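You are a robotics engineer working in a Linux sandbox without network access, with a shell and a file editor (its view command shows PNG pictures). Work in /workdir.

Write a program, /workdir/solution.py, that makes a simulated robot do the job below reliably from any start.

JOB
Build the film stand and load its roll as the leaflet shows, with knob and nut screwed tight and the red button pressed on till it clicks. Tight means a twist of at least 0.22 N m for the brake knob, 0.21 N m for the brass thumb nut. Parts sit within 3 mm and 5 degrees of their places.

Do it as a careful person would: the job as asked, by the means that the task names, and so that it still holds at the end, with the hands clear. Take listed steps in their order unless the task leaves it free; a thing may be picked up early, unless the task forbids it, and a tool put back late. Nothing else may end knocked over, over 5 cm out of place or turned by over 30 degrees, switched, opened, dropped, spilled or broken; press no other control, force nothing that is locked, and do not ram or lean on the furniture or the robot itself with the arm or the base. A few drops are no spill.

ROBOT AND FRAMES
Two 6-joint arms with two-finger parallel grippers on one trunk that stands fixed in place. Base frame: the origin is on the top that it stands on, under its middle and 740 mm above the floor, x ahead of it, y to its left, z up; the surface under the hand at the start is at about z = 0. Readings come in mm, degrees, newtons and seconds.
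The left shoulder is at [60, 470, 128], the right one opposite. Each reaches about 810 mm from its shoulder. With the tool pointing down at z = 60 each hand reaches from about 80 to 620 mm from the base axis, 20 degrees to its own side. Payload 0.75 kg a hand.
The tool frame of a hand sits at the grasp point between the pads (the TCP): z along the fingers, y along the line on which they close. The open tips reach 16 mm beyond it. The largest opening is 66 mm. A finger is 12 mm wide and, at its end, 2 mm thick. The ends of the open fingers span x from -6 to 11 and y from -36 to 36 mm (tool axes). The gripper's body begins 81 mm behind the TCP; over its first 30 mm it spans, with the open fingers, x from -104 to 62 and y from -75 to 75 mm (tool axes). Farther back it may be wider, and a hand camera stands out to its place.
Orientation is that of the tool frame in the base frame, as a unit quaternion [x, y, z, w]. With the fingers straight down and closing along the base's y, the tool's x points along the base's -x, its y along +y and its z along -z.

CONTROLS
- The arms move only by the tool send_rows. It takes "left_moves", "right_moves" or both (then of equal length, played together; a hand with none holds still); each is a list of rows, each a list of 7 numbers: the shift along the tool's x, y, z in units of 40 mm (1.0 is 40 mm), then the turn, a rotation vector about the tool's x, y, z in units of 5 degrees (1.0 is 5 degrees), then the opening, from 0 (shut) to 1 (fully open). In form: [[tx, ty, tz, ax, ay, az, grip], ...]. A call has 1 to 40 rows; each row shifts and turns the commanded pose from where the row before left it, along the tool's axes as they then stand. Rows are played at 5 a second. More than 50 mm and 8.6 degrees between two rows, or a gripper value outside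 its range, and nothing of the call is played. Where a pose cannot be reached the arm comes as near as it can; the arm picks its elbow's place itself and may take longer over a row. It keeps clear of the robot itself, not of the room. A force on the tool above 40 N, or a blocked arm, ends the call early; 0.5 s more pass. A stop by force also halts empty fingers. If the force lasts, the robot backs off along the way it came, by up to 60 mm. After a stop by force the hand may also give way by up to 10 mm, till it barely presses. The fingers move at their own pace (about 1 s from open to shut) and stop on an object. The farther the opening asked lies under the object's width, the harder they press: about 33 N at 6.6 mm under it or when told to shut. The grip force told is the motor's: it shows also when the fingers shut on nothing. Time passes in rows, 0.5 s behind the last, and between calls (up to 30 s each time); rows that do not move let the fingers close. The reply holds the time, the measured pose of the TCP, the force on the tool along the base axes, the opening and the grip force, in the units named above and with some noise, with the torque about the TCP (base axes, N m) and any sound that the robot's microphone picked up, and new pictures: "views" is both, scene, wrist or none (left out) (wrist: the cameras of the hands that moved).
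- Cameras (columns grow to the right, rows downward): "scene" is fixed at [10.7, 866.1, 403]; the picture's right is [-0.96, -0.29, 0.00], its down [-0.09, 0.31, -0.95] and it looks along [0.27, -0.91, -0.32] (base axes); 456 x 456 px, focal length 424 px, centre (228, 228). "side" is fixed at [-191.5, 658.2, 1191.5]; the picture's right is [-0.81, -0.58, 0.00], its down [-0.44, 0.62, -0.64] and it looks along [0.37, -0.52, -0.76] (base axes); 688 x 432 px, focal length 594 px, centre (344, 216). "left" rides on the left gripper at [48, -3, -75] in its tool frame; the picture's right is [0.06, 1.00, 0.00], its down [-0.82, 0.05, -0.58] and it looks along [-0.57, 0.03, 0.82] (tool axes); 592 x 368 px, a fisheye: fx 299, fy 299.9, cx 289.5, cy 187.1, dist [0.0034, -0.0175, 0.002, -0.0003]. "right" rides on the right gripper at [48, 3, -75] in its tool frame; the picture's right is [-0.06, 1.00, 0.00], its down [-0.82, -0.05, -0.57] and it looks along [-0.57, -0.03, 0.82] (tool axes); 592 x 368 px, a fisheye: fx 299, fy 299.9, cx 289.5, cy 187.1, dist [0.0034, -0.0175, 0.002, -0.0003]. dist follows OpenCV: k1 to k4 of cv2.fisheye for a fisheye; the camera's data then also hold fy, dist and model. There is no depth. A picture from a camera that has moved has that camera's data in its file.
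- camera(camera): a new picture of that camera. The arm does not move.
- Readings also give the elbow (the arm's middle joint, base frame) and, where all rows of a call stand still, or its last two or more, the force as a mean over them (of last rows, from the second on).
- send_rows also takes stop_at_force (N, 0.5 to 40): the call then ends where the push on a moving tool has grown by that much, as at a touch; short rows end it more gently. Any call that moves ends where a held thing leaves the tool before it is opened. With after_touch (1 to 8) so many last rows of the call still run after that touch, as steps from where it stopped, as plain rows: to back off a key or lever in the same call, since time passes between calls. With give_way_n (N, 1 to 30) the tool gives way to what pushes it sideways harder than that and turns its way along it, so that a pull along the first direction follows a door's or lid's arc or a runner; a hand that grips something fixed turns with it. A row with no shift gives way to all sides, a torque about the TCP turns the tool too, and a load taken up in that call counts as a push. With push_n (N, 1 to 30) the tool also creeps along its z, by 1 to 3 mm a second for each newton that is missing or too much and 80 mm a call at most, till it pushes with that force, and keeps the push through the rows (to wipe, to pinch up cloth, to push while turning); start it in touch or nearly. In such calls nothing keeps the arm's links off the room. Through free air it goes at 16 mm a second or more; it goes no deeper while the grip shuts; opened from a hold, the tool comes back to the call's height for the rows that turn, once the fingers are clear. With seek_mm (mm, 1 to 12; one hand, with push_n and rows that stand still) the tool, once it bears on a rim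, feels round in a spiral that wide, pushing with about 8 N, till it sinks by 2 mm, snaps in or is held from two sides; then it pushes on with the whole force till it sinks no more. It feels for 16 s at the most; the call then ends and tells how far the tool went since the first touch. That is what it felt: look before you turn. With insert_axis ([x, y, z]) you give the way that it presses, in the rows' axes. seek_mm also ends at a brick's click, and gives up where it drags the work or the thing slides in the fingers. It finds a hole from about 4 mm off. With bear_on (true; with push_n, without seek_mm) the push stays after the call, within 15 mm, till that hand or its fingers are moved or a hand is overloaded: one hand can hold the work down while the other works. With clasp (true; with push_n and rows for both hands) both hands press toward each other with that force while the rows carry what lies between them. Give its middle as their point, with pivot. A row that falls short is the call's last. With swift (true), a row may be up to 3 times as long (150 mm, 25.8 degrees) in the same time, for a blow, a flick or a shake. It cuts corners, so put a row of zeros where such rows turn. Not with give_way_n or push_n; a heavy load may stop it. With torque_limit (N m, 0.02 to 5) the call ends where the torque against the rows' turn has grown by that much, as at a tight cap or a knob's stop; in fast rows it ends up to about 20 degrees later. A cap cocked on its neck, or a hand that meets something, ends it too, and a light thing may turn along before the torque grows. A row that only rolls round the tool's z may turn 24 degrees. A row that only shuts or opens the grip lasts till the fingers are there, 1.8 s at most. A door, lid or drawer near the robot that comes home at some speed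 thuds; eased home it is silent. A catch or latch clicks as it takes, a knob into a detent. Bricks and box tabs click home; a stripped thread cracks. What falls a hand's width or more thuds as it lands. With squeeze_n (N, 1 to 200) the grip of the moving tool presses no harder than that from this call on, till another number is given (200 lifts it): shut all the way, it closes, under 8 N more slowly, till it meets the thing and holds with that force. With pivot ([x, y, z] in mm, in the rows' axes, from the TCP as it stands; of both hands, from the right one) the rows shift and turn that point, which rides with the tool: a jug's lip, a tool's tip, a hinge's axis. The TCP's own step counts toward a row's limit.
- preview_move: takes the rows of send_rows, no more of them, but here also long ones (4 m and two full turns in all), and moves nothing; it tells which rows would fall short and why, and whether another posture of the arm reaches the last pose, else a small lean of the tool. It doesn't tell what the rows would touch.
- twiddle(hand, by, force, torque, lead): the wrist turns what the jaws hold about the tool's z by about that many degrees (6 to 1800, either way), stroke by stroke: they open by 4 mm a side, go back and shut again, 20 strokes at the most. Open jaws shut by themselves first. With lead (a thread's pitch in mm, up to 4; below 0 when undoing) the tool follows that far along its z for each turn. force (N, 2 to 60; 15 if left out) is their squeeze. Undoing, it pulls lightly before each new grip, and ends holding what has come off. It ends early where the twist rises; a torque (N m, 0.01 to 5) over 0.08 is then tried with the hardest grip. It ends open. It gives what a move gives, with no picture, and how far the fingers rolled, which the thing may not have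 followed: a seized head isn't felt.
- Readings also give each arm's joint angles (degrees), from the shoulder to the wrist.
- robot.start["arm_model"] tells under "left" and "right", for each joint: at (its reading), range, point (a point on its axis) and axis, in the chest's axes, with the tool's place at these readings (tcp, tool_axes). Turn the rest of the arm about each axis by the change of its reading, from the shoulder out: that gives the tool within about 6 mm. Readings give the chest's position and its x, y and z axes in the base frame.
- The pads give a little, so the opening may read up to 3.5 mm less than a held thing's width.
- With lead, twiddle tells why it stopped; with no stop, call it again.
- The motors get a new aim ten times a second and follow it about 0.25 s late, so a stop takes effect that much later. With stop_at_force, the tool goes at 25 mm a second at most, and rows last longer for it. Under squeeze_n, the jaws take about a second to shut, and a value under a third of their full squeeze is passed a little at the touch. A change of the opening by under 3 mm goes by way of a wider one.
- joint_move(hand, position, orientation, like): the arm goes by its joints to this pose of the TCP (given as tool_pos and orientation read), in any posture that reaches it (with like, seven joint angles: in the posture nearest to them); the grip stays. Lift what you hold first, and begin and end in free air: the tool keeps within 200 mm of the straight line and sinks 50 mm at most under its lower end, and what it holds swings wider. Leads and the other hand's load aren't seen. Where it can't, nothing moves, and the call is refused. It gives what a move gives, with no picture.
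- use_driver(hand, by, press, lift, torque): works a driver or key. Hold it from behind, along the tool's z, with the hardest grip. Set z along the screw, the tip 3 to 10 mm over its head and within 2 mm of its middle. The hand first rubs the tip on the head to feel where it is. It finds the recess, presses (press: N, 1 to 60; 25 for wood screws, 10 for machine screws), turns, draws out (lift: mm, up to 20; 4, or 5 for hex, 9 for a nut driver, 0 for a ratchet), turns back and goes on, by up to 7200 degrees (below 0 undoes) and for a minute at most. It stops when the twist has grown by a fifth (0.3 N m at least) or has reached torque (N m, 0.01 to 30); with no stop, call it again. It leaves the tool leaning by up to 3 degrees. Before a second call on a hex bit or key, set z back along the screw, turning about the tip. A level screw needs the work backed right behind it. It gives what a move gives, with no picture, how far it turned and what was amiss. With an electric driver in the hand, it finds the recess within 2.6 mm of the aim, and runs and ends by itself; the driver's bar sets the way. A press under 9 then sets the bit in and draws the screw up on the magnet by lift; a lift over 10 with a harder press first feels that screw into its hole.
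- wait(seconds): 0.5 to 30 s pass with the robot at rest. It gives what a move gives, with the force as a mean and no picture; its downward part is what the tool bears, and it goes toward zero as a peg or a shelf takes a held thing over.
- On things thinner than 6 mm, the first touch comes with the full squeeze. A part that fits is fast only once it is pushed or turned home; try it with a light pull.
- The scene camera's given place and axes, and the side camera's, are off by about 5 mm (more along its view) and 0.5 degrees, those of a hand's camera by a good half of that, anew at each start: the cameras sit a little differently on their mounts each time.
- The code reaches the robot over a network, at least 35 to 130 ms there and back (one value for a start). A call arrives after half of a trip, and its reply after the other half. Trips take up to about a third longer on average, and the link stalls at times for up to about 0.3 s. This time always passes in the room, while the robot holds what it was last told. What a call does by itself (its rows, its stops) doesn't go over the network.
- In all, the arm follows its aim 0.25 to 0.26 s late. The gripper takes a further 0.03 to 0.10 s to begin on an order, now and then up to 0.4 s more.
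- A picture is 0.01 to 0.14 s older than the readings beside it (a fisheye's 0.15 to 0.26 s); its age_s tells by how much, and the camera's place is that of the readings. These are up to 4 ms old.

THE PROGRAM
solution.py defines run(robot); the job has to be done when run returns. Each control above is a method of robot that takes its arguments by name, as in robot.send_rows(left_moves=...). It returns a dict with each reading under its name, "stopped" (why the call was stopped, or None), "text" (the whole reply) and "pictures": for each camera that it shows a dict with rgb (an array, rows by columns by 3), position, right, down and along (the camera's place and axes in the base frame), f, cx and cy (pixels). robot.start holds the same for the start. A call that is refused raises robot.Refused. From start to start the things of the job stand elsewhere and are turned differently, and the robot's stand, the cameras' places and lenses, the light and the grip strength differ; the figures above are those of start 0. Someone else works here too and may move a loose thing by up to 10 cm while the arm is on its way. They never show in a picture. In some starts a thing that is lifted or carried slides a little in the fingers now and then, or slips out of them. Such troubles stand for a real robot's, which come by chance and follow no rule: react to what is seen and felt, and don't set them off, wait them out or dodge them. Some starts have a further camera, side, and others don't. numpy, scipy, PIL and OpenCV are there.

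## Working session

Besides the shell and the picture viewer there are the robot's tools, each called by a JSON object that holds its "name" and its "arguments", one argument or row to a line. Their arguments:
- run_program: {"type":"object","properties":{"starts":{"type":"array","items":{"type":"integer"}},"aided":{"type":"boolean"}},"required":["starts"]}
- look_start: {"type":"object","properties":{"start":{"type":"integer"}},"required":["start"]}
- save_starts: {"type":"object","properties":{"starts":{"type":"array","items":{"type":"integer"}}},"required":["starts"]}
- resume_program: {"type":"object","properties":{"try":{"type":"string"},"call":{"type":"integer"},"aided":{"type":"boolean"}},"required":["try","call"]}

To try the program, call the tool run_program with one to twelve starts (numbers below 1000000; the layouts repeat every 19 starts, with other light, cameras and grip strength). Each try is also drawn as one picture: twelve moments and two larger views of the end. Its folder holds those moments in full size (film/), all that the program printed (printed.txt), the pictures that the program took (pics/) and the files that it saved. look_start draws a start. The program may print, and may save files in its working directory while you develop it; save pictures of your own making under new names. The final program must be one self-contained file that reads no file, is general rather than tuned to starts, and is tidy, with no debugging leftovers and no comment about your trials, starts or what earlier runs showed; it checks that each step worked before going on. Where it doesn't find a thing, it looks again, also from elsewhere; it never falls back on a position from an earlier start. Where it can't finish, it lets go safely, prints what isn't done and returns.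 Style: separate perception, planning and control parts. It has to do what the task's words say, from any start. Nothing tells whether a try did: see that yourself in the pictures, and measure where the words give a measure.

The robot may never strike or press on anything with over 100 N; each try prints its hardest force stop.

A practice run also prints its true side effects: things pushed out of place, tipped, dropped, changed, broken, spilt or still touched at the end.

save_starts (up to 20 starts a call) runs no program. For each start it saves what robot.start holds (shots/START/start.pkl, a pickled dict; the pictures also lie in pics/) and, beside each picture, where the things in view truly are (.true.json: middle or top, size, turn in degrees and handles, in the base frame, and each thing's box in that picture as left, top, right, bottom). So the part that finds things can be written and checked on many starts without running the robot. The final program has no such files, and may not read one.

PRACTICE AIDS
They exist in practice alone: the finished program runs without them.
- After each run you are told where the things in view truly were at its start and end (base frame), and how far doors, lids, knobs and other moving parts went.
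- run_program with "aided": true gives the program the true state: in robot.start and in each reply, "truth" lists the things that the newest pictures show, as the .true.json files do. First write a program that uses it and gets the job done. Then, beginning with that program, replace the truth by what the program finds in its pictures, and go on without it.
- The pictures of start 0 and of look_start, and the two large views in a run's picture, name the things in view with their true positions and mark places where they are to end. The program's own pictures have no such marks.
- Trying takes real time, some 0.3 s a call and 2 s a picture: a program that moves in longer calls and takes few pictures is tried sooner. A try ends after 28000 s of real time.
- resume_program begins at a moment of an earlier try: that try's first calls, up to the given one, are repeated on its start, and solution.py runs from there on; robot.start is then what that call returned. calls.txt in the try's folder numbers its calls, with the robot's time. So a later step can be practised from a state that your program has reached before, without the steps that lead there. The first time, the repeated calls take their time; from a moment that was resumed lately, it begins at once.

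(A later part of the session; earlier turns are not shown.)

```bash
cd /workdir && cat src/d_scene.py
```

```text
@dataclass
class Sighting:
    """A part's pose as the pictures show it."""
    CREDIBLE, PLAIN = 0.62, 0.76
    pose: np.ndarray
    support: float
    count: int

    @property
    def evidence(self):
        return self.count * (self.support - 0.55)


class Scene:
    """What is known of the room: the board, the stand, the leaflet, and each part, loose or mounted."""

    def __init__(self, stand):
        self.board, self.stand, self.leaflet = stand, stand, stand @ LEAFLET_BEHIND_STAND
        self.loose, self.mounted, self.last_seen = {}, {}, {}
        self.absences, self.failed_picks = [], []

    def place_of(self, part):
        return self.stand @ pose(part.place)

    def height_on_rod(self, part):
        return self.mounted[part][2, 3] - part.place[2]

    def forget(self, part):
        """The part is not where it was thought to be."""
        self.last_seen[part] = part.middle(self.loose.pop(part) if part in self.loose else self.mounted.pop(part))

    def is_ruled_out(self, part, where):
        """Whether close looks have twice failed to show the part there."""
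        middle = part.middle(where)
        return sum(absent is part and np.linalg.norm(spot - middle) < 12 for absent, spot in self.absences) >= 2

    def move_stand(self, stand):
        self.mounted = {part: stand @ invert(self.stand) @ where for part, where in self.mounted.items()}
        self.stand = stand

    def with_mounted(self, parts):
        """The scene as it will be once these parts are on."""
        later = copy.copy(self)
        later.loose = {part: where for part, where in self.loose.items() if part not in parts}
        later.mounted = {part: self.place_of(part) for part in parts}
        return later

    def base(self):
        return [Body(BOARD, self.board, GREY), Body(PLATE, self.stand, GREEN)]

    def rods(self):
        return [Body(solid, self.stand) for solid in (SPINDLE, POST, STUD)]

    def furniture(self):
        return [Body(PEG, self.board), Body(LEAFLET, self.leaflet, WHITE), *MAST, *PEDESTALS]

    def walls(self):
        return [Body(solid, self.board) for solid in WALLS]

    def parts(self, but=None):
        return [part.at(where) for part, where in {**self.loose, **self.mounted}.items() if part is not but]

    def landmarks(self):
        """The bodies whose places on the stand are well known, and the others, which may hide them."""
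        steady = [part for part in self.mounted if not part.period and part not in FASTENERS]
        others = [part.at(where) for part, where in {**self.loose, **self.mounted}.items() if part not in steady]
        return [self.base()[1], *(part.at(self.mounted[part]) for part in steady)], others + self.furniture()

    def bodies(self, but=None):
        return self.base() + self.rods() + self.furniture() + self.walls() + self.parts(but)

    def ground(self, points):
        """Height of the table, the board or the plate under the points."""
        over = [(abs(apply(invert(body.pose), points) - body.solid.middle) < body.solid.half)[..., :2].all(-1)
                for body in self.base()]
        return np.maximum(over[0] * BOARD_TOP, over[1] * PLATE_TOP)

    def settled(self, part, where):
        """The pose moved up or down until the part rests on the ground."""
        points = apply(where, part.skin)
        return raised(where, (self.ground(points) - points[:, 2]).max())

    def at_rest(self, part, where):
        """The pose into which the part would tip from that one, its middle sinking straight down."""
        middle, rotation = part.middle(where), where[:3, :3]
        points = part.skin - UP * part.height / 2

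        def heights(rotations):
            turned = points @ rotations.transpose(0, 2, 1)
            return (self.ground(middle + turned) - turned[..., 2]).max(1)

        for angle in (8, 3, 1):
            tips = np.array([np.eye(3), *(turn(about_z(yaw)[0] * angle) for yaw in range(0, 360, 15))])
            effort = np.r_[0, np.full(24, 0.04 * angle)]
            while best := (heights(tips @ rotation) + effort).argmin():
                rotation = tips[best] @ rotation
        if abs(rotation[2, 2]) > np.cos(np.radians(2.5)):
            rotation = swing(rotation[:, 2], UP * np.sign(rotation[2, 2])) @ rotation
        return self.settled(part, pose(middle, rotation) @ invert(part.to_middle))

    def is_work_area(self, point):
        under_leaflet = abs(apply(invert(self.leaflet), point)[1]) < 228 and apply(invert(self.board), point)[0] > 150
        under_robot = np.hypot(*point[:2]) < 60 or any(distance(pose(point), foot.pose) < 102 for foot in PEDESTALS)
        return 20 < point[0] < 720 and abs(point[1]) < 560 and not under_robot and not under_leaflet

    def work_area(self):
        """Points all over the ground where a part may lie, at about the height of one."""
        grid = np.mgrid[30:720:20, -550:551:20, :1].reshape(3, -1).T
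        points = np.array([point for point in grid if self.is_work_area(point)])
        return points + UP * (self.ground(points)[:, None] + 12)


def register(view, tool, covariance, scene, held=()):
    """The tool's true pose, by the stand's edges in the view; None if they do not tell it."""
    deviation = np.sqrt(np.diag(covariance))
    blur = float(np.clip(deviation[:3].max() + 3 * deviation[3:].max(), 2.5, 20))
    landmarks, screens = scene.landmarks()
    landmarks += scene.base()[:1] + (scene.rods() if blur < 5 else [])
    fit = fit_edges(landmarks, [view], tool, covariance, blur, [*held, *screens])
    if fit.count < 25 or fit.support < 0.5:
        return None
    return Fit(tool @ invert(fit.pose) @ tool, fit.covariance, fit.support, fit.count)


def board_colour(view, scene):
    """The colour of the board in the picture; None if too little of it shows."""
    grid = np.mgrid[-160:121:8, -320:321:8, 12:13].reshape(3, -1).T
    pixels = view.pixels(apply(scene.board, grid[PLATE.gap(grid) > 20]))
    columns, rows = pixels[view.shows(pixels)].round().astype(int).T
    return np.median(view.rgb[rows, columns], axis=0) if len(rows) > 600 else None


def find_stand(view):
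    """The rough pose of the stand, from the green of its plate; None if it does not show."""
    cell, (width, length) = 4.0, 2 * PLATE.half[:2]
    xs, ys = np.meshgrid(np.arange(100, 660, cell), np.arange(-360, 360, cell), indexing="ij")
    pixels = view.pixels(np.dstack([xs, ys, np.full(xs.shape, PLATE_TOP)]))
    green = np.float32(np.where(view.shows(pixels), 2 * GREEN.likeness(tints_of(view.sample(pixels))) - 1, 0))
    offsets = np.moveaxis(np.mgrid[-34:35, -34:35, :1][..., 0], 0, -1) * cell
    best = (0.35, None)
    for yaw in range(-88, 92, 4):
        outside = (abs(offsets @ about_z(yaw))[..., :2] - (width / 2, length / 2)).max(-1)
        kernel = np.float32((outside < 0) - 0.7 * ((outside > 4) & (outside < 20))) / (outside < 0).sum()
        match = cv2.filter2D(green, -1, kernel, borderType=cv2.BORDER_CONSTANT)
        spot = np.unravel_index(match.argmax(), match.shape)
        if match[spot] > best[0]:
            best = match[spot], pose((xs[spot], ys[spot], 0), about_z(yaw))
    return best[1]


def find_pushed_stand(view, scene, held=()):
    """The stand's new pose, if the view shows it elsewhere than it was; else None."""
    landmarks, screens = scene.landmarks()

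    def fit_from(start, shift, yaw, blur):
        bodies = [body.moved(start @ invert(scene.stand)) for body in landmarks]
        return fit_edges(bodies, [view], start, spreads([shift, shift, 0.7], [0.2, 0.2, yaw]), blur, [*held, *screens])

    unmoved = fit_from(scene.stand, 0.7, 0.4, 2)
    if unmoved.count < 50 or unmoved.support > 0.6:
        return None
    starts = [start for start in (scene.stand, find_stand(view)) if start is not None]
    best = max((fit_from(start, 6, 5, 12) for start in starts), key=lambda fit: fit.support)
    if best.count < 50 or best.support < max(0.57, unmoved.support + 0.2):
        return None
    return pose(best.pose[:3, 3] * [1, 1, 0], swing(best.pose[:3, 2], UP) @ best.pose[:3, :3])


def resting_turns(part, upright_only):
    """The ways in which the part may be turned as it lies about."""
    spins = np.arange(0, part.period, 10) if part is BAR else [0, 20, 40] if part.period else [0]
    upright = [about_z(spin) for spin in spins]
    if upright_only:
        return upright
    if part is BAR:
        return [about_z(yaw) @ about_y(tilt) for yaw in range(0, 180, 10) for tilt in (0, 30, -30, 90)]
    tilts = (25, 55, 90) if part.reversible else (25, 55, 90, 125, 155)
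    upside_down = [] if part.reversible else [rotation @ about_y(180) for rotation in upright]
    lying_yaws = range(0, 180 if part.reversible else 360, 20)
    return upright + upside_down + [about_z(yaw) @ about_y(tilt) @ about_z(part.period / 2) for tilt in tilts
                                    for yaw in (lying_yaws if tilt == 90 else range(0, 360, 30))]


class Finder:
    """Searches views for loose parts: templates of their edges give guesses, which are then fitted."""
    TILE, BINS, MARGIN = 48, 8, 200

    def __init__(self, views, scene):
        known = [*scene.base(), Body(LEAFLET, scene.leaflet), *scene.parts()]
        self.views, self.scene = [view.without(known) for view in views], scene
        self.edges = [self._edge_maps(view) for view in self.views]

    def _edge_maps(self, view):
        """Strength and direction (as a bin) of the picture's edges."""
        contrast = view.colours @ View.CONTRAST
        dx, dy = (cv2.Sobel(contrast, cv2.CV_32F, k, 1 - k) / 8 for k in (1, 0))
        xx, xy, yy = (dx * dx).sum(-1), (dx * dy).sum(-1), (dy * dy).sum(-1)
        strength = np.maximum(np.sqrt(np.hypot(xx - yy, 2 * xy)) - 1.5 * view.grain, 0) / (contrast[..., 0] + 0.4)
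        strength = np.float32(strength / (strength + 0.02) * ~view.blind)
        return strength, np.arctan2(2 * xy, xx - yy) / 2 / np.pi * self.BINS

    def _guesses(self, part, view, strength, direction, turns):
        like = cv2.dilate(part.colour.likeness(tints_of(view.colours)), np.ones((7, 7)))
        strength, half = strength * like, self.TILE // 2
        maps = [cv2.dilate(np.float32(strength * (abs((direction - k + 4) % self.BINS - 4) < 0.9)), np.ones((4, 4)))
                for k in range(self.BINS)]
        maps = np.pad(np.uint8(np.where(view.blind, 0.3, maps) * 100), ((0, 0), *[(self.MARGIN + half,) * 2] * 2))
        windows = np.lib.stride_tricks.sliding_window_view(maps, (self.TILE, self.TILE), (1, 2))
        for tile in itertools.product(*(range(half, size, self.TILE) for size in view.lens.size)):
            middle = self._over_ground(view, tile, part.height / 2)
            if middle is None:
                continue
            size = view.lens.focal[0] * max(part.radius, part.height / 2) / np.linalg.norm(middle - view.eye)
            low, high = np.maximum(np.subtract(tile, half + int(size)), 0), np.add(tile, half + int(size))
            if strength[low[1]:high[1], low[0]:high[0]].sum() < 3 * size:
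                continue
            for rotation in turns:
                edges = part.at(pose(middle, rotation) @ invert(part.to_middle)).outline(view.eye)
                edges = edges[::1 + len(edges) // 70]
                pixels = view.pixels(edges.points)
                along = view.pixels(edges.points + 0.1 * edges.tangents) - pixels
                bins = np.round(np.arctan2(along[:, 0], -along[:, 1]) / np.pi * self.BINS).astype(int) % self.BINS
                columns, rows = np.clip(pixels.round().astype(int) + self.MARGIN, 0, view.lens.size + 2 * self.MARGIN).T
                scores = windows[bins, rows, columns].mean(0) / 100
                row, column = np.unravel_index(scores.argmax(), scores.shape)
                lift = -apply(pose(rotation=rotation), part.skin - UP * part.height / 2)[:, 2].min()
                found = self._over_ground(view, np.add(tile, (column - half, row - half)), lift)
                if scores[row, column] > 0.25 and found is not None and self.scene.is_work_area(found):
                    yield scores[row, column], pose(found, rotation)

    def _over_ground(self, view, pixel, lift):
        """The point on a pixel's ray that lies so high over the ground; None if that is far away."""
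        ray, ground = view.rays(np.array(pixel, float)), BOARD_TOP / 2
        for _ in range(2):
            reach = (view.eye[2] - ground - lift) / max(-ray[2], 1e-3)
            point = view.eye + ray * reach
            ground = self.scene.ground(point)
        return point if 40 < reach < 560 else None

    def find(self, part, upright_only):
        """The best sighting of the part; None if there is no good one."""
        turns = resting_turns(part, upright_only)
        guesses = [guess for view, maps in zip(self.views, self.edges)
                   for guess in self._guesses(part, view, *maps, turns)]
        chosen = []
        for _, middle in sorted(guesses, key=lambda guess: -guess[0]):
            near = [other for other in chosen if distance(other, middle) < 14]
            if len(near) < 5 and all(np.linalg.norm(difference(other, middle)[3:]) > 12 for other in near):
                chosen.append(middle)
            if len(chosen) == (8 if upright_only else 16):
                break
        sightings = [sight(part, middle @ invert(part.to_middle), self.views, self.scene, 6, 12) for middle in chosen]
        credible = (s for s in sightings if s.support > Sighting.CREDIBLE and not self.scene.is_ruled_out(part, s.pose))
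        return max(credible, key=lambda s: s.evidence, default=None)


def fit_part(part, where, views, shift, tilt, spin, screens, stray=Colour.stray):
    """Fit a part near a pose, given how far off that may be (shift: along the base axes)."""
    frame = pose(part.middle(where))
    axis = where[:3, 2:3]
    covariance = spreads(np.broadcast_to(shift, 3), [tilt] * 3)
    covariance[3:, 3:] += ((spin if part.period else 0.01) ** 2 - tilt ** 2) * axis @ axis.T
    views = [view for view in views if np.linalg.norm(view.eye - frame[:3, 3]) < 560] or views
    nearest = min(np.linalg.norm(view.eye - frame[:3, 3]) for view in views)
    blur = float(np.clip(300 * (np.max(shift) + np.radians(tilt) * part.radius / 2) / nearest, 2, 9))
    fit = fit_edges([part.at(where, stray)], views, frame, covariance, blur, screens)
    return Sighting(fit.pose @ invert(frame) @ where, fit.support, fit.count)


def sight(part, where, views, scene, shift, tilt, stray=Colour.stray):
    """Fit a loose part near a pose, first freely and then at rest.

    A free pose counts less, unless something is near that may hold it up: another thing, or a step in the ground.
    """
    screens = scene.rods() + scene.furniture() + scene.parts(but=part)
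    free = fit_part(part, where, views, shift, tilt, 12, screens, stray)
    middle = part.middle(free.pose)
    ray = min((middle - view.eye for view in views), key=np.linalg.norm)
    resting = free.pose
    for _ in range(2):
        resting = scene.at_rest(part, resting)
        off = part.middle(resting) - middle
        resting = shifted(resting, ray / min(ray[2], -1) * off[2] - off)
    at_rest = fit_part(part, resting, views, (2, 2, 0.7), 0.3 if abs(resting[2, 2]) > 0.999 else 2, 5, screens, stray)
    skin = apply(free.pose, part.skin)
    propped = np.ptp(scene.ground(skin)) > 0 or any(body.gap(skin).min() < 3 for body in screens)
    hovering = free.pose[2, 3] - scene.settled(part, free.pose)[2, 3]
    free.support -= (0.07 if propped else 0.22) + (0 if abs(hovering) < 4 else 0.1 if -7 < hovering < 25 else 0.4)
    sighting = max(at_rest, free, key=lambda sighting: sighting.support)
    if part.reversible and sighting.pose[2, 2] < 0:
        sighting.pose = part.turned_over(sighting.pose)
    return sighting


def sight_again(part, view, scene):
    """A loose part as a close view shows it, near where it was seen before; it may prove to lie the other way up."""
    where = scene.loose[part]
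    sightings = [sight(part, where, [view], scene, 5, 6, Colour.LENIENT)]
    if sightings[0].support < 0.85:
        sightings += [sight(part, shifted(where, (x, y, 0)), [view], scene, 2, 2, Colour.LENIENT)
                      for x, y in itertools.product((-4, 0, 4), repeat=2)]
    if not part.reversible:
        sightings.append(sight(part, part.turned_over(where), [view], scene, 5, 6, Colour.LENIENT))
    return max(sightings, key=lambda sighting: sighting.support)


def find_parts(parts, views, scene):
    """Put those of the parts that the views show into the scene: the plain upright ones first."""
    for upright_only, needed in ((True, Sighting.PLAIN), (False, Sighting.CREDIBLE)):
        finder = Finder(views, scene)
        found = {part: finder.find(part, upright_only) for part in parts if part not in scene.loose}
        for part in sorted(filter(found.get, found), key=lambda part: -found[part].support):
            middle = part.middle(found[part].pose)
            if found[part].support > needed and all(body.gap(middle) > 0 for body in scene.parts()):
                scene.loose[part] = found[part].pose


def find_on_rod(part, view, scene):
    """How the part is off its place on its rod, as a shift and a turn; None if the view does not show it there.

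    Less is asked of the bar, whose bare metal can show faintly against the board.
    """
    place, screens = scene.place_of(part), scene.rods() + scene.furniture() + scene.parts(but=part)
    best, most = None, 0.52 if part is BAR else 0.7
    for height in np.arange(0, entry_height(part), 5.5):
        for spin in (0, 20, 40) if part is KNOB else (0,):
            fit = fit_part(part, place @ pose(UP * height, about_z(spin)), [view], (1.5, 1.5, 4), 1, 10, screens)
            off = difference(place, fit.pose)
            if fit.support > most and fit.count >= 18 and np.hypot(*off[:2]) < 4.5 and off[2] > -3.5:
                best, most = off, fit.support
        if most > 0.7:
            break
    return best


@dataclass
class Shot:
    """A hand camera's picture, with the readings that go with it."""
    side: str
    rgb: np.ndarray
    joints: np.ndarray
    opening: float


class Vision:
    """Turns the hand cameras' shots into views whose poses are true to the stand."""

    def __init__(self, start):
        self.arms = {side: Arm(side, start) for side in HANDS}
        self.cameras = {side: HandCamera(side, start) for side in HANDS}
        self.calibrations = {side: Calibration(self.arms[side]) for side in HANDS}

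    def tool_in(self, shot):
        return self.calibrations[shot.side].true_pose(shot.joints)

    def view(self, shot):
        return self.cameras[shot.side].view(shot.rgb, self.tool_in(shot), shot.opening)

    def _calibrated(self, shot, fit):
        """The view of a shot, once the calibration has taken in its fit."""
        if fit:
            self.calibrations[shot.side].correct(fit.pose, fit.covariance)
        return self.view(shot)

    def see(self, shot, scene, load=None):
        """The view of a new shot. Its landmarks correct the calibration, and the scene if the stand has been pushed."""
        tool, covariance = self.calibrations[shot.side].predict(shot.joints)
        view, held = self.view(shot), [load.body(tool)] if load else []
        fit = register(view, tool, covariance, scene, held)
        fitted = self.cameras[shot.side].view(shot.rgb, fit.pose, shot.opening) if fit else view
        if (stand := find_pushed_stand(fitted, scene, held)) is not None:
            scene.move_stand(stand)
            fit = register(view, tool, covariance, scene, held)
        return self._calibrated(shot, fit)

    def _stand_in(self, shot):
        if (stand := find_stand(self.view(shot))) is None:
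            raise Trouble(f"the {shot.side} camera does not show the stand")
        return stand

    def _attune(self, shot):
        """Find a camera's grey and its pose on the tool, by a shot of the stand."""
        camera, grey = self.cameras[shot.side], board_colour(self.view(shot), Scene(self._stand_in(shot)))
        if grey is None:
            raise Trouble(f"the {shot.side} camera shows too little of the board")
        camera.grey = grey
        if not camera.find_mount(shot.rgb, shot.opening):
            raise Trouble(f"the {shot.side} camera does not make out its fingers")

    def _calibrate(self, shots, scene, shift, yaw):
        """Calibrate an arm afresh by its shots, and give their views."""
        side, views, greys = shots[0].side, [], []
        calibration = self.calibrations[side] = Calibration(self.arms[side], shift, yaw)
        calibration.shift_tool(shots[0].joints, (scene.stand - self._stand_in(shots[0]))[:3, 3])
        for shot in shots:
            tool, covariance = calibration.predict(shot.joints)
            fit = register(self.view(shot), tool, covariance, scene)
            views.append(self._calibrated(shot, fit))
            if fit and (grey := board_colour(views[-1], scene)) is not None:
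                greys.append(grey)
        if len(greys) < 2:
            self.calibrations[side] = Calibration(self.arms[side])
            raise Trouble(f"the {side} camera does not make out the stand")
        self.cameras[side].grey = np.median(greys, axis=0)
        return views

    def first_scene(self, series):
        """The stand and the leaflet, and the views of a series of shots of each hand, the first showing the stand.

        The stand is first put where one hand sees it, and then so that the two arms' errors cancel.
        """
        for shots in series:
            self._attune(shots[0])
        rough = self._stand_in(series[0][0])
        for shots in series:
            self._calibrate(shots, Scene(rough), shift=30, yaw=4)
        true = np.array([self.arms[side].shoulder for side in HANDS])
        seen = true + [self.calibrations[side].state[:3] * [1, 1, 0] for side in HANDS]
        back = pose(np.mean(true, 0), swing(seen[0] - seen[1], true[0] - true[1])) @ pose(-np.mean(seen, 0))
        scene = Scene(back @ rough)
        views = [view for shots in series for view in self._calibrate(shots, scene, shift=8, yaw=1.5)]
        leaflet = Body(LEAFLET, scene.leaflet, WHITE)
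        scene.leaflet = fit_edges([leaflet], views, leaflet.pose, spreads([6, 20, 3], [1, 1, 2]), 20).pose
        return scene, views


def fit_load(load, view, tool, screens):
    """The load as the view shows it in the fingers, which keep it midway between them, and the fit's support.

    If it does not show as it was taken, it is looked for slid between the pads, and then swung as well.
    """
    def fit_from(x, z, pitch):
        start = shifted(turned_about(load.pose, PAD_MIDDLE, about_y(pitch)), (x, 0, z))
        frame = tool @ pose(load.part.middle(start))
        covariance = spreads([2.5, 0.6, 2.5], [0.8, 5, 0.8])
        if not load.part.period:
            across = np.eye(3) - 0.999 * np.outer(start[:3, 2], start[:3, 2])
            covariance[3:, 3:] = across @ covariance[3:, 3:] @ across
        fit = fit_edges([load.part.at(tool @ start, Colour.LENIENT)], [view], frame, covariance, 9, screens)
        return replace(load, pose=invert(tool) @ fit.pose @ invert(frame) @ tool @ start), fit.support

    best = fit_from(0, 0, 0)
    for pitches, enough, gain in (((0,), 0.8, 0.05), ((-16, 16), 0.62, 0.15)):
        if best[1] < enough:
            fits = itertools.starmap(fit_from, itertools.product((-5, 0, 5), (-4, 4), pitches))
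            other = max(fits, key=lambda result: result[1])
            best = other if other[1] > best[1] + gain else best
    return best
```

```bash
cd /workdir && cat src/e_plan.py src/f_control.py
```

```text
# ======================================================================================
# Planning
# ======================================================================================

class Room:
    """The bodies round a hand, and the table under them."""
    PLENTY = 12.0

    def __init__(self, bodies, table=True):
        self.table = table
        self.boxes = [(body, body.skin().min(0), body.skin().max(0)) for body in bodies]

    def clearance(self, points, needed):
        """The least room that is left over round the points, up to PLENTY."""
        least = min(self.PLENTY, (points[:, 2] - needed).min() if self.table else np.inf)
        reach = needed[:, None] + self.PLENTY
        below, above = points - reach, points + reach
        lowest, highest = below.min(0), above.max(0)
        for body, low, high in self.boxes:
            if least < 0:
                break
            if (highest > low).all() and (lowest < high).all():
                near = ((above > low) & (below < high)).all(1)
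                if near.any():
                    least = min(least, (body.gap(points[near]) - needed[near]).min())
        return least


@dataclass
class Choice:
    """A pose for a part, what it costs, and how far above it the fingers have to let go."""
    cost: float
    where: np.ndarray
    drop: float = 0.0


def cheapest(choices):
    return min((choice for choice in choices if choice.cost is not None), key=lambda choice: choice.cost, default=None)


@dataclass
class Plan:
    """Which hand takes a part and how; and where it is set down on the way, if it has to be."""
    cost: float
    side: str
    load: Load
    tool: np.ndarray
    stopover: np.ndarray = None
    roominess: float = 1.0


@functools.cache
def loads_of(part):
    """The ways of holding a part, as (cost, load), the best first."""
    low, high = part.band
    line = UP * np.arange(low + 0.25, high, 0.5)[:, None]
    pitches = (0, 12, 24, 36, 48, 60, 75, 90) + (() if part.reversible else (110, 135, 155, 180))
    sides = [(90 if part is BAR else 0, part.width, 0.0)] + [(30, 43.0, 1.0)] * (part is KNOB)
    found = []
    for pitch, height, (spin, width, cost) in itertools.product(
            sorted({sign * pitch for pitch in pitches for sign in (1, -1)}),
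            np.arange(low - 6, high + 6, max(1.5, (high - low) / 8)), sides):
        tool = pose(UP * height, about_z(spin) @ about_y(-pitch) @ FINGERS_DOWN) @ pose(-PAD_MIDDLE)
        load = Load(part, invert(tool), width)
        x, _, z = apply(load.pose, line).T
        back, front, _ = finger_section(z)
        contact = 0.5 * ((z < FINGER_TIP - 0.5) & (z > -20) & (x > back) & (x < front)).sum()
        gripper, _ = gripper_surface(2 + (2 * part.radius if part.period else width))
        if contact > 4.5 and load.body(np.eye(4)).gap(gripper).min() > 0.9:
            lever = abs(height - part.height / 2) * (0.01 + abs(np.sin(np.radians(pitch))) / 40)
            found.append((cost + 8 / contact + lever + abs(pitch) / 30, load))
    return sorted(found, key=lambda entry: entry[0])


def follow(part, tool, before, after):
    """The tool pose moved as the part has moved; a turn after which the part looks alike does not count."""
    if part.period:
        spin = difference(before, after)[5]
        return after @ pose(rotation=about_z(-part.period * round(spin / part.period))) @ invert(before) @ tool
    middle = part.middle(before)
    return shifted(turned_about(tool, middle, swing(before[:3, 2], after[:3, 2])), part.middle(after) - middle)


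def hover_over(tool):
    """The pose from which the hand looks at a part and goes in to take it."""
    return tool @ pose(-UP * 55)


def turning_height(part):
    """How far above a screwed part's place the tool grips it: high up, so that the fingertips pass over the bar."""
    return part.band[0] + 4 + FINGER_TIP


def turning_opening(part):
    """The opening at which the fingers swing round a screwed part without touching it."""
    return round(2 * part.radius + 16)


def strain(joints):
    """How awkward a posture is: the arm stretched, or the wrist straight or wound up."""
    return max(0, 50 - joints[2]) / 20 + max(0, 40 - joints[4]) / 15 + (joints[3] / 90) ** 2 + (joints[5] / 150) ** 2


class Planner:
    """Finds holds, postures and routes in the scene, for handling one part."""
    ROOMINESS, RELEASE_PLAY = (1.0, 0.55, 0.15), 5.0
    OVER_ROD, LONGEST_DROP, CRUISING_HEIGHT = 14.0, 36.0, 115.0

    def __init__(self, scene, calibrations, part=None, roominess=1.0):
        """The roominess is the share of its usual distances that the hand keeps."""
        self.scene, self.calibrations, self.part, self.roominess = scene, calibrations, part, roominess
        self.room = Room(scene.bodies(but=part))
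        self.surroundings = Room(scene.furniture() + scene.rods() + scene.parts(but=part), table=False)

    def pick_opening(self, load):
        return load.opening(2.5 + 5.5 * self.roominess)

    def posture(self, side, tool):
        joints = self.calibrations[side].joints_for(tool)
        return joints if self.calibrations[side].arm.allows(joints) else None

    def _surface(self, side, joints, tool, opening):
        """Points on the gripper and inside the arm, and the room that each needs."""
        points, needed = gripper_surface(opening)
        upper, fore, _, _ = self.calibrations[side].arm.links(joints)
        forearm = apply(fore, UP * np.linspace(0, Arm.FOREARM, 7)[:, None])
        inside = np.vstack([apply(upper, UP * Arm.UPPER_ARM), forearm])
        return np.concatenate([apply(tool, points), inside]), np.r_[needed * self.roominess, np.full(len(inside), 52.0)]

    def _cost(self, side, tools, opening, rooms=()):
        """The cost of passing through the tool poses; None if one is out of reach or not clear."""
        postures = []
        for tool in tools:
            postures.append(self.posture(side, tool))
            if postures[-1] is None:
                return None
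        surfaces = []
        for joints, tool in zip(postures, tools):
            surfaces.append(self._surface(side, joints, tool, opening))
            if any(room.clearance(*surfaces[-1]) < 0 for room in (self.room, *rooms)):
                return None
        return max(map(strain, postures)) + (1 - self.surroundings.clearance(*surfaces[0]) / Room.PLENTY) ** 2

    def _can_let_go(self, side, load, tool):
        return all(self._cost(side, [tool], load.opening(play)) is not None for play in (self.RELEASE_PLAY, 0))

    def pick_cost(self, side, load, tool):
        """The cost of going in to take the part at that pose of the tool; None if it cannot be done."""
        if tool[2, 2] > -0.45:
            return None
        way = [tool, between(tool, hover_over(tool), 0.4), hover_over(tool), raised(tool, 40)]
        cost = self._cost(side, way, self.pick_opening(load), [Room([load.body(tool)], table=False)])
        failures = sum(np.linalg.norm(difference(failed, tool)) < 28 for failed in self.scene.failed_picks)
        return None if cost is None else cost + 2 * abs(tool[2, 1]) + 0.7 * failures ** 2

    def pick(self, side, load, where):
        """The best turn of a lying part's frame for taking it with that hold."""
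        turns = [where @ pose(rotation=about_z(spin)) for spin in np.arange(0, 360, self.part.period or 15)]
        return cheapest(Choice(self.pick_cost(side, load, load.tool_for(turned)), turned) for turned in turns)

    def mount(self, side, load):
        """The best turn of the part for putting it on its rod."""
        choices, entry = [], entry_height(self.part)
        for spin in range(0, 360, 180 if self.part is BAR else 15):
            where = self.scene.place_of(self.part) @ pose(rotation=about_z(spin))
            tool, opening = load.tool_for(where), load.opening(self.RELEASE_PLAY)
            top = raised(tool, entry + self.OVER_ROD)
            if self.posture(side, top) is None:
                continue
            drops = np.arange(0, self.LONGEST_DROP + 1, 3) if self.part in SLIDING_PARTS else [rest_height(self.part)]
            drop = next((d for d in drops if self._can_let_go(side, load, raised(tool, d))), None)
            if drop is not None:
                cost = self._cost(side, [*(raised(tool, h) for h in np.arange(drop, entry, 25)), top], opening)
                if cost is not None:
                    choices.append(Choice(cost + drop / 40, where, drop))
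        return cheapest(choices)

    def set_down(self, side, load, spot, tilt):
        """The best pose for setting the part down at a spot, leaning by the tilt toward the hand's side."""
        choices, lean = [], load.pose[2, :3] * [1, 1, 0]
        axis = cross(UP, unit(lean)) if np.linalg.norm(lean) > 0.05 else load.pose[1, :3]
        for yaw in range(0, 360, 15):
            middle = pose(spot, about_z(yaw) @ turn(axis * tilt))
            where = self.scene.settled(self.part, middle @ invert(self.part.to_middle))
            tool = load.tool_for(raised(where, 1))
            way = [tool, raised(tool, 40), hover_over(tool)]
            choices.append(Choice(self._cost(side, way, load.opening(self.RELEASE_PLAY)), where))
        return cheapest(choices)

    def _frames(self, where):
        """The part's frame turned so that its y is level, and upside down as well where that is the same."""
        if not self.part.period and abs(where[2, 2]) < 0.999:
            where = where @ pose(rotation=about_z(np.degrees(np.arctan2(where[2, 1], where[2, 0]))))
        if self.part.reversible and where[2, 2] < 0.7:
            return [where, self.part.turned_over(where)]
        return [where]

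    def _picks(self, where):
        """The ways of taking the part, by the cost of their holds; each is worked out only when it is asked for."""
        for (cost, load), side, frame in itertools.product(loads_of(self.part), HANDS, self._frames(where)):
            yield cost, side, load, functools.cache(functools.partial(self.pick, side, load, frame))

    def can_take(self, where):
        return any(find_pick() for *_, find_pick in self._picks(where))

    def direct(self, where, first_found=False):
        """The best plan that takes the part from where it lies onto its rod in one hold."""
        best = None
        for cost, side, load, find_pick in self._picks(where):
            if best and (first_found or cost + 0.8 > best.cost):
                break
            pick = find_pick()
            mount = pick and self.mount(side, load)
            if mount and (not best or cost + pick.cost + mount.cost < best.cost):
                best = Plan(cost + pick.cost + mount.cost, side, load, load.tool_for(pick.where))
        return best

    def _free_spots(self):
        """Spots on the board with room round them, those that both hands reach well first."""
        spots = apply(self.scene.board, np.mgrid[-135:91:25, -290:291:29, 30:31].reshape(3, -1).T)
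        bodies = [Body(PLATE, self.scene.stand), *self.scene.furniture(), *self.scene.parts(but=self.part)]
        gaps = np.min([body.gap(spots - UP * 15) for body in bodies], 0)
        spots = spots[gaps > max(self.part.radius, self.part.height / 2) + 25]
        spots = spots[np.argsort(np.linalg.norm((spots[:, :2] - (210, 0)) * (1, 0.8), axis=1))]
        chosen = []
        for spot in spots:
            if all(np.linalg.norm(spot - other) > 45 for other in chosen):
                chosen.append(spot)
        return chosen

    def by_stopover(self, where):
        """A plan that sets the part down where it can be taken anew: upright, or as nearly so as it can be."""
        spots = list(itertools.islice((spot for spot in self._free_spots()[:14]
                                       if self.direct(self.scene.settled(self.part, pose(spot)), first_found=True)), 5))
        picks, leaning = list(self._picks(where)), angle_between(where[:3, 2], UP)
        for tilt in [0] + [tilt for tilt in (30, 60, 90) if tilt < leaning - 35]:
            best = None
            for cost, side, load, find_pick in picks:
                if best and cost + 0.8 > best.cost:
                    break
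                if angle_between(load.pose[2, :3], -UP) - tilt < 55 and (pick := find_pick()):
                    down = next(filter(None, (self.set_down(side, load, spot, tilt) for spot in spots)), None)
                    if down and (not best or cost + pick.cost + down.cost < best.cost):
                        best = Plan(cost + pick.cost + down.cost, side, load, load.tool_for(pick.where), down.where)
            if best:
                return best
        return None

    def resting_place(self, side, load):
        """Where the hand can set down what it holds: upright, or as nearly so as it can be."""
        for tilt, spot in itertools.product((0, 30, 60, 90, 135, 180), self._free_spots()[:12]):
            if down := self.set_down(side, load, spot, tilt):
                return down.where
        raise Trouble("there is no place to set it down")

    def turning(self, part):
        """The hand that best turns a part on its rod, and its pose for gripping it: leaning, if the arm is short."""
        centre, turned = apply(self.scene.place_of(part), UP * turning_height(part)), self.scene.mounted[part][:3, :3]
        plans = []
        for side, lean, spin in itertools.product(HANDS, range(7), range(0, 360, 60)):
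            outward = unit((centre - self.calibrations[side].arm.shoulder) * [1, 1, 0])
            tool = pose(centre, turn(cross(outward, UP) * lean) @ turned @ about_z(spin) @ FINGERS_DOWN)
            top = self.posture(side, raised(tool, 16))
            if top is not None and top[2] > 24 and top[5] < -90:
                cost = self._cost(side, [tool, raised(tool, 16)], turning_opening(part))
                plans.append(Plan(cost and cost + lean / 2, side, None, tool))
        if not (best := cheapest(plans)):
            raise Trouble("no hand can turn it")
        return best.side, best.tool

    def lookout(self, cameras, spots, weights, visited):
        """The hand and the pose from which the spots show best by their weights, and how well each shows from there.

        The pose lies away from those just visited.
        """
        options = [(side, on_side(side, position, yaw, pitch=-15)) for side in HANDS for yaw in range(-90, 91, 45)
                   for position in itertools.product(range(120, 520, 95), range(20, 440, 100), (190, 260))]
        options = [(side, tool) for side, tool in options if all(distance(tool, other) > 110 for other in visited)]
        options.sort(key=lambda option: -cameras[option[0]].would_show(option[1], spots) @ weights)
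        clear = ((side, tool) for side, tool in options
                 if self._cost(side, [tool, raised(tool, -12)], FULL_OPENING) is not None)
        screens = self.scene.furniture() + self.scene.parts(but=self.part)
        rated = [(side, tool, cameras[side].would_show(tool, spots, screens))
                 for side, tool in itertools.islice(clear, 24)]
        return max(rated, key=lambda option: option[2] @ weights)

    def _lifted(self, arm, joints, height):
        """Postures with the tool that much higher: straight above, or nearer to the shoulder or farther from it."""
        tool = raised(arm.forward(joints), height)
        inward = unit((arm.shoulder - tool[:3, 3]) * [1, 1, 0])
        nearer = (arm.inverse(shifted(tool, inward * pull)) for pull in range(0, height + 1, 15))
        farther = (arm.inverse(shifted(tool, -inward * height * share)) for share in (0.4, 0.8))
        return [*itertools.islice(filter(arm.allows, nearer), 1), *filter(arm.allows, farther)]

    def _is_clear(self, side, start, end, opening, load, room_to_spare, lowest):
        arm = self.calibrations[side].arm
        span = difference(arm.forward(start), arm.forward(end))
        for joints in np.linspace(start, end, 2 + int(np.linalg.norm(span[:3]) / 15 + abs(end - start).max() / 8)):
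            tool = self.calibrations[side].true_pose(joints)
            points, needed = self._surface(side, joints, tool, opening)
            if load:
                skin = load.body(tool).skin()
                points, needed = np.concatenate([points, skin]), np.r_[needed, np.ones(len(skin))]
            if points[:, 2].min() < lowest or self.room.clearance(points, needed) < room_to_spare:
                return False
        return True

    def route(self, side, start, end, opening, load):
        """Postures that lead from one to the other: up, across and down."""
        arm = self.calibrations[side].arm
        is_clear = functools.partial(self._is_clear, side, opening=opening, load=load)
        lowest = self.CRUISING_HEIGHT if distance(arm.forward(start), arm.forward(end)) > 70 else 0

        @functools.cache
        def above(k, height):
            foot = (start, end)[k]
            tops = (top for top in self._lifted(arm, foot, height)
                    if is_clear((3 * foot + top) / 4, top, room_to_spare=-2, lowest=0))
            return next(tops, None) if height else foot

        pairs = sorted(itertools.product((0, 25, 50, 80, 120, 170, 230), repeat=2), key=sum)
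        for room_to_spare, heights in itertools.product((7, 2, -3), pairs):
            first, second = above(0, heights[0]), above(1, heights[1])
            if first is None or second is None:
                continue
            if is_clear(first, second, room_to_spare=room_to_spare, lowest=lowest):
                return [first, second, end]
        raise Trouble("there is no clear route")


# ======================================================================================
# Control
# ======================================================================================

class Link:
    """The robot, its newest readings, and the sounds that it has heard."""

    def __init__(self, robot):
        self.robot, self.reading, self.sounds = robot, robot.start, []

    def call(self, name, **arguments):
        try:
            reply = getattr(self.robot, name)(**arguments)
        except self.robot.Refused as refusal:
            raise Trouble(f"{name} was refused: {refusal}") from refusal
        if "clock" in reply:
            self.reading = reply
        self.sounds += re.findall("click|snap|pop", str(reply.get("heard")))
        return reply

    @property
    def has_clicked(self):
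        """Whether something has clicked home since the sounds were cleared, and has not popped off again."""
        return bool(self.sounds) and self.sounds[-1] != "pop"


def portions(start, end):
    """The steps from one pose to another, each short enough for a row."""
    span = difference(start, end)
    count = 1 + int(max(np.linalg.norm(span[:3]) / 48, np.linalg.norm(span[3:]) / 8.4))
    poses = [between(start, end, k / count) for k in range(count + 1)]
    return [difference(a, b) for a, b in zip(poses, poses[1:])]


class Hand:
    """Moves one hand to true poses, allowing for the sag and the friction of its joints."""
    SAG = np.array([0, 0.14, 0.13, 0.9, 0.45, 4.0])
    FRICTION = np.array([0.12, 0.62, 0.52, 0.23, 0.24, 0.23])
    RUN_UP = np.array([0.5, 0.8, 1.0, 0.8, 0.8, 0.8])
    ROLL_FRICTION, MOST_ROWS = 0.06, 40

    def __init__(self, link, side, vision):
        self.link, self.side, self.vision, self.arm = link, side, vision, vision.arms[side]
        self.command, self.opening, self.load = None, FULL_OPENING, None
        self.lead, self.bias = np.zeros(6), np.zeros(6)

    @property
    def calibration(self):
        return self.vision.calibrations[self.side]

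    @property
    def joints(self):
        return self.arm.joints_of(self.link.reading)

    @property
    def tool(self):
        return self.calibration.true_pose(self.joints)

    @property
    def width(self):
        return self.link.reading[f"{self.side}_width"]

    @property
    def held(self):
        """The pose of the part in the fingers."""
        return self.tool @ self.load.pose

    @property
    def has_lost_load(self):
        return self.width < 0.6 * self.load.width

    def shoot(self):
        self.link.call("wait", seconds=0.5)
        picture = self.link.call("camera", camera=self.side)["pictures"][self.side]
        return Shot(self.side, picture["rgb"], self.joints, self.width)

    def _send(self, steps, **options):
        """Play steps of the tool. After a stop, or a move of the robot's own making, the command is not known."""
        rows = [[*(np.divide(six, [40, 40, 40, 5, 5, 5]).tolist()), self.opening / FULL_OPENING] for six in steps]
        command, self.command = self.command, None
        reply = self.link.call("send_rows", **{f"{self.side}_moves": rows}, **options)
        if self.load and self.has_lost_load:
            raise Trouble("it has slipped out of the fingers")
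        if reply["stopped"] and not options:
            raise Trouble(reply["stopped"])
        if not options:
            self.command = command
        return reply

    def _aim(self, joints, push=0.0):
        """The command that brings the arm to the joint angles, pushing straight down with so many newtons."""
        aim = joints - self.SAG * self.arm.weight_torques(joints, push) + self.lead * self.FRICTION + self.bias
        return self.arm.forward(aim)

    def relax(self):
        """Command the present pose outright: the hand stops pushing, and the next rows start from a known command."""
        self.lead, self.bias = np.zeros(6), np.zeros(6)
        command = self._aim(self.joints)
        self.link.call("joint_move", hand=self.side, position=command[:3, 3].tolist(),
                       orientation=Rotation.from_matrix(command[:3, :3]).as_quat().tolist(),
                       like=self.arm.as_read(self.joints))
        self.command = command

    def _follow(self, postures, push=0.0):
        """Pass through the postures, one to a row, each joint led in the way that it turns."""
        if self.command is None:
            self.relax()
        steps, last = [], self.joints
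        for joints in [*postures, postures[-1]]:
            turning = abs(joints - last) > 0.06
            self.lead = np.where(turning, np.sign(joints - last), self.lead)
            last = np.where(turning, joints, last)
            before, self.command = self.command, self._aim(joints, push)
            steps += portions(before, self.command)
        for first in range(0, len(steps), self.MOST_ROWS):
            self._send(steps[first:first + self.MOST_ROWS])

    def _learn(self, before, wanted):
        """Take in by how much the joints that moved have missed their aim."""
        self.bias -= 0.6 * np.clip(self.joints - wanted, -0.8, 0.8) * (abs(wanted - before) > 0.5)

    def travel(self, route):
        """Go through free air by the joints, at an even pace."""
        self.bias = np.zeros(6)
        corners = [self.joints, *route]
        fine = np.concatenate([np.linspace(a, b, 30) for a, b in zip(corners, corners[1:])])
        tools = [self.arm.forward(joints) for joints in fine]
        steps = np.array([difference(a, b) for a, b in zip(tools, tools[1:])]).reshape(-1, 2, 3)
        rows = np.r_[0, np.cumsum((np.linalg.norm(steps, axis=2) / [30, 6.2]).max(1) + 1e-6)]
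        count = int(rows[-1]) + 1
        marks = np.r_[0.4, np.arange(1, count), count - 0.4, count] * rows[-1] / count
        self._follow(np.transpose([np.interp(marks, rows, column) for column in fine.T]))

    def joints_for(self, tool):
        joints = self.calibration.joints_for(tool)
        if joints is None:
            raise Trouble("the pose is out of reach")
        return joints

    def glide(self, target, pace=10.0, start=None, learn=False, push=0.0):
        """Go straight to a pose, at so many mm to a row. Only a move that touches nothing is fit to learn from."""
        start, before = self.tool if start is None else start, self.joints
        span = difference(start, target)
        count = 1 + int(max(np.linalg.norm(span[:3]) / pace, np.linalg.norm(span[3:]) / 5))
        postures = [self.joints_for(between(start, target, (k + 1) / count)) for k in range(count)]
        self._follow(postures, push)
        if learn:
            self._learn(before, postures[-1])

    def settle(self, target, point, sideways, upright=np.inf, tries=4, hemmed_in=False):
        """Step down onto a pose, anew until a point of the tool is near enough to its place.

        Every joint takes a distinct step, in the way that it will go on turning, as only that lands alike each time.
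        That swings the tool aside; where it is hemmed in, it goes straight up and down instead.
        """
        wanted = self.joints_for(target)
        downward = 2 * (self.joints_for(raised(target, -5)) - wanted)
        above = wanted - np.where(downward < 0, -1, 1) * np.maximum(abs(downward), 0 if hemmed_in else self.RUN_UP)
        for left in reversed(range(tries)):
            self._follow([above, above, above, wanted])
            miss = apply(self.tool, point) - apply(target, point)
            if not left or (np.hypot(*miss[:2]) < sideways and abs(miss[2]) < upright):
                return miss
            self._learn(above, wanted)

    def bear_down(self, force):
        """Push straight down on what the hand touches, with so many newtons less what the joints' friction takes."""
        self.lead, self.bias = np.zeros(6), np.zeros(6)
        self._follow([self.joints], force)

    def set_opening(self, opening):
        self.opening = opening
        self._send(np.zeros((3, 6)))

    def seek(self, force, reach):
        """Feel downward for a hole, and push on into it."""
        down = self.tool[:3, :3].T @ -UP
        return self._send(np.zeros((2, 6)), push_n=force, seek_mm=reach, insert_axis=down.tolist())

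    def roll(self, angle, pace, **options):
        """Turn the wrist about the tool's z, clockwise as seen from behind, by so many degrees to a row."""
        count = 1 + int(abs(angle) / pace)
        if self.command is not None:
            self.command = self.command @ pose(rotation=about_z(angle))
        return self._send([[0, 0, 0, 0, 0, angle / count]] * count + [[0] * 6] * 2, **options)

    def twist_on(self, angle):
        """Roll on a little, and give the torque that then stands against the roll beyond the wrist's own, in N m."""
        torque = self.roll(angle, pace=3)[f"{self.side}_wrist_torque"]
        return -np.dot(torque, self.tool[:3, 2]) - self.ROLL_FRICTION
```

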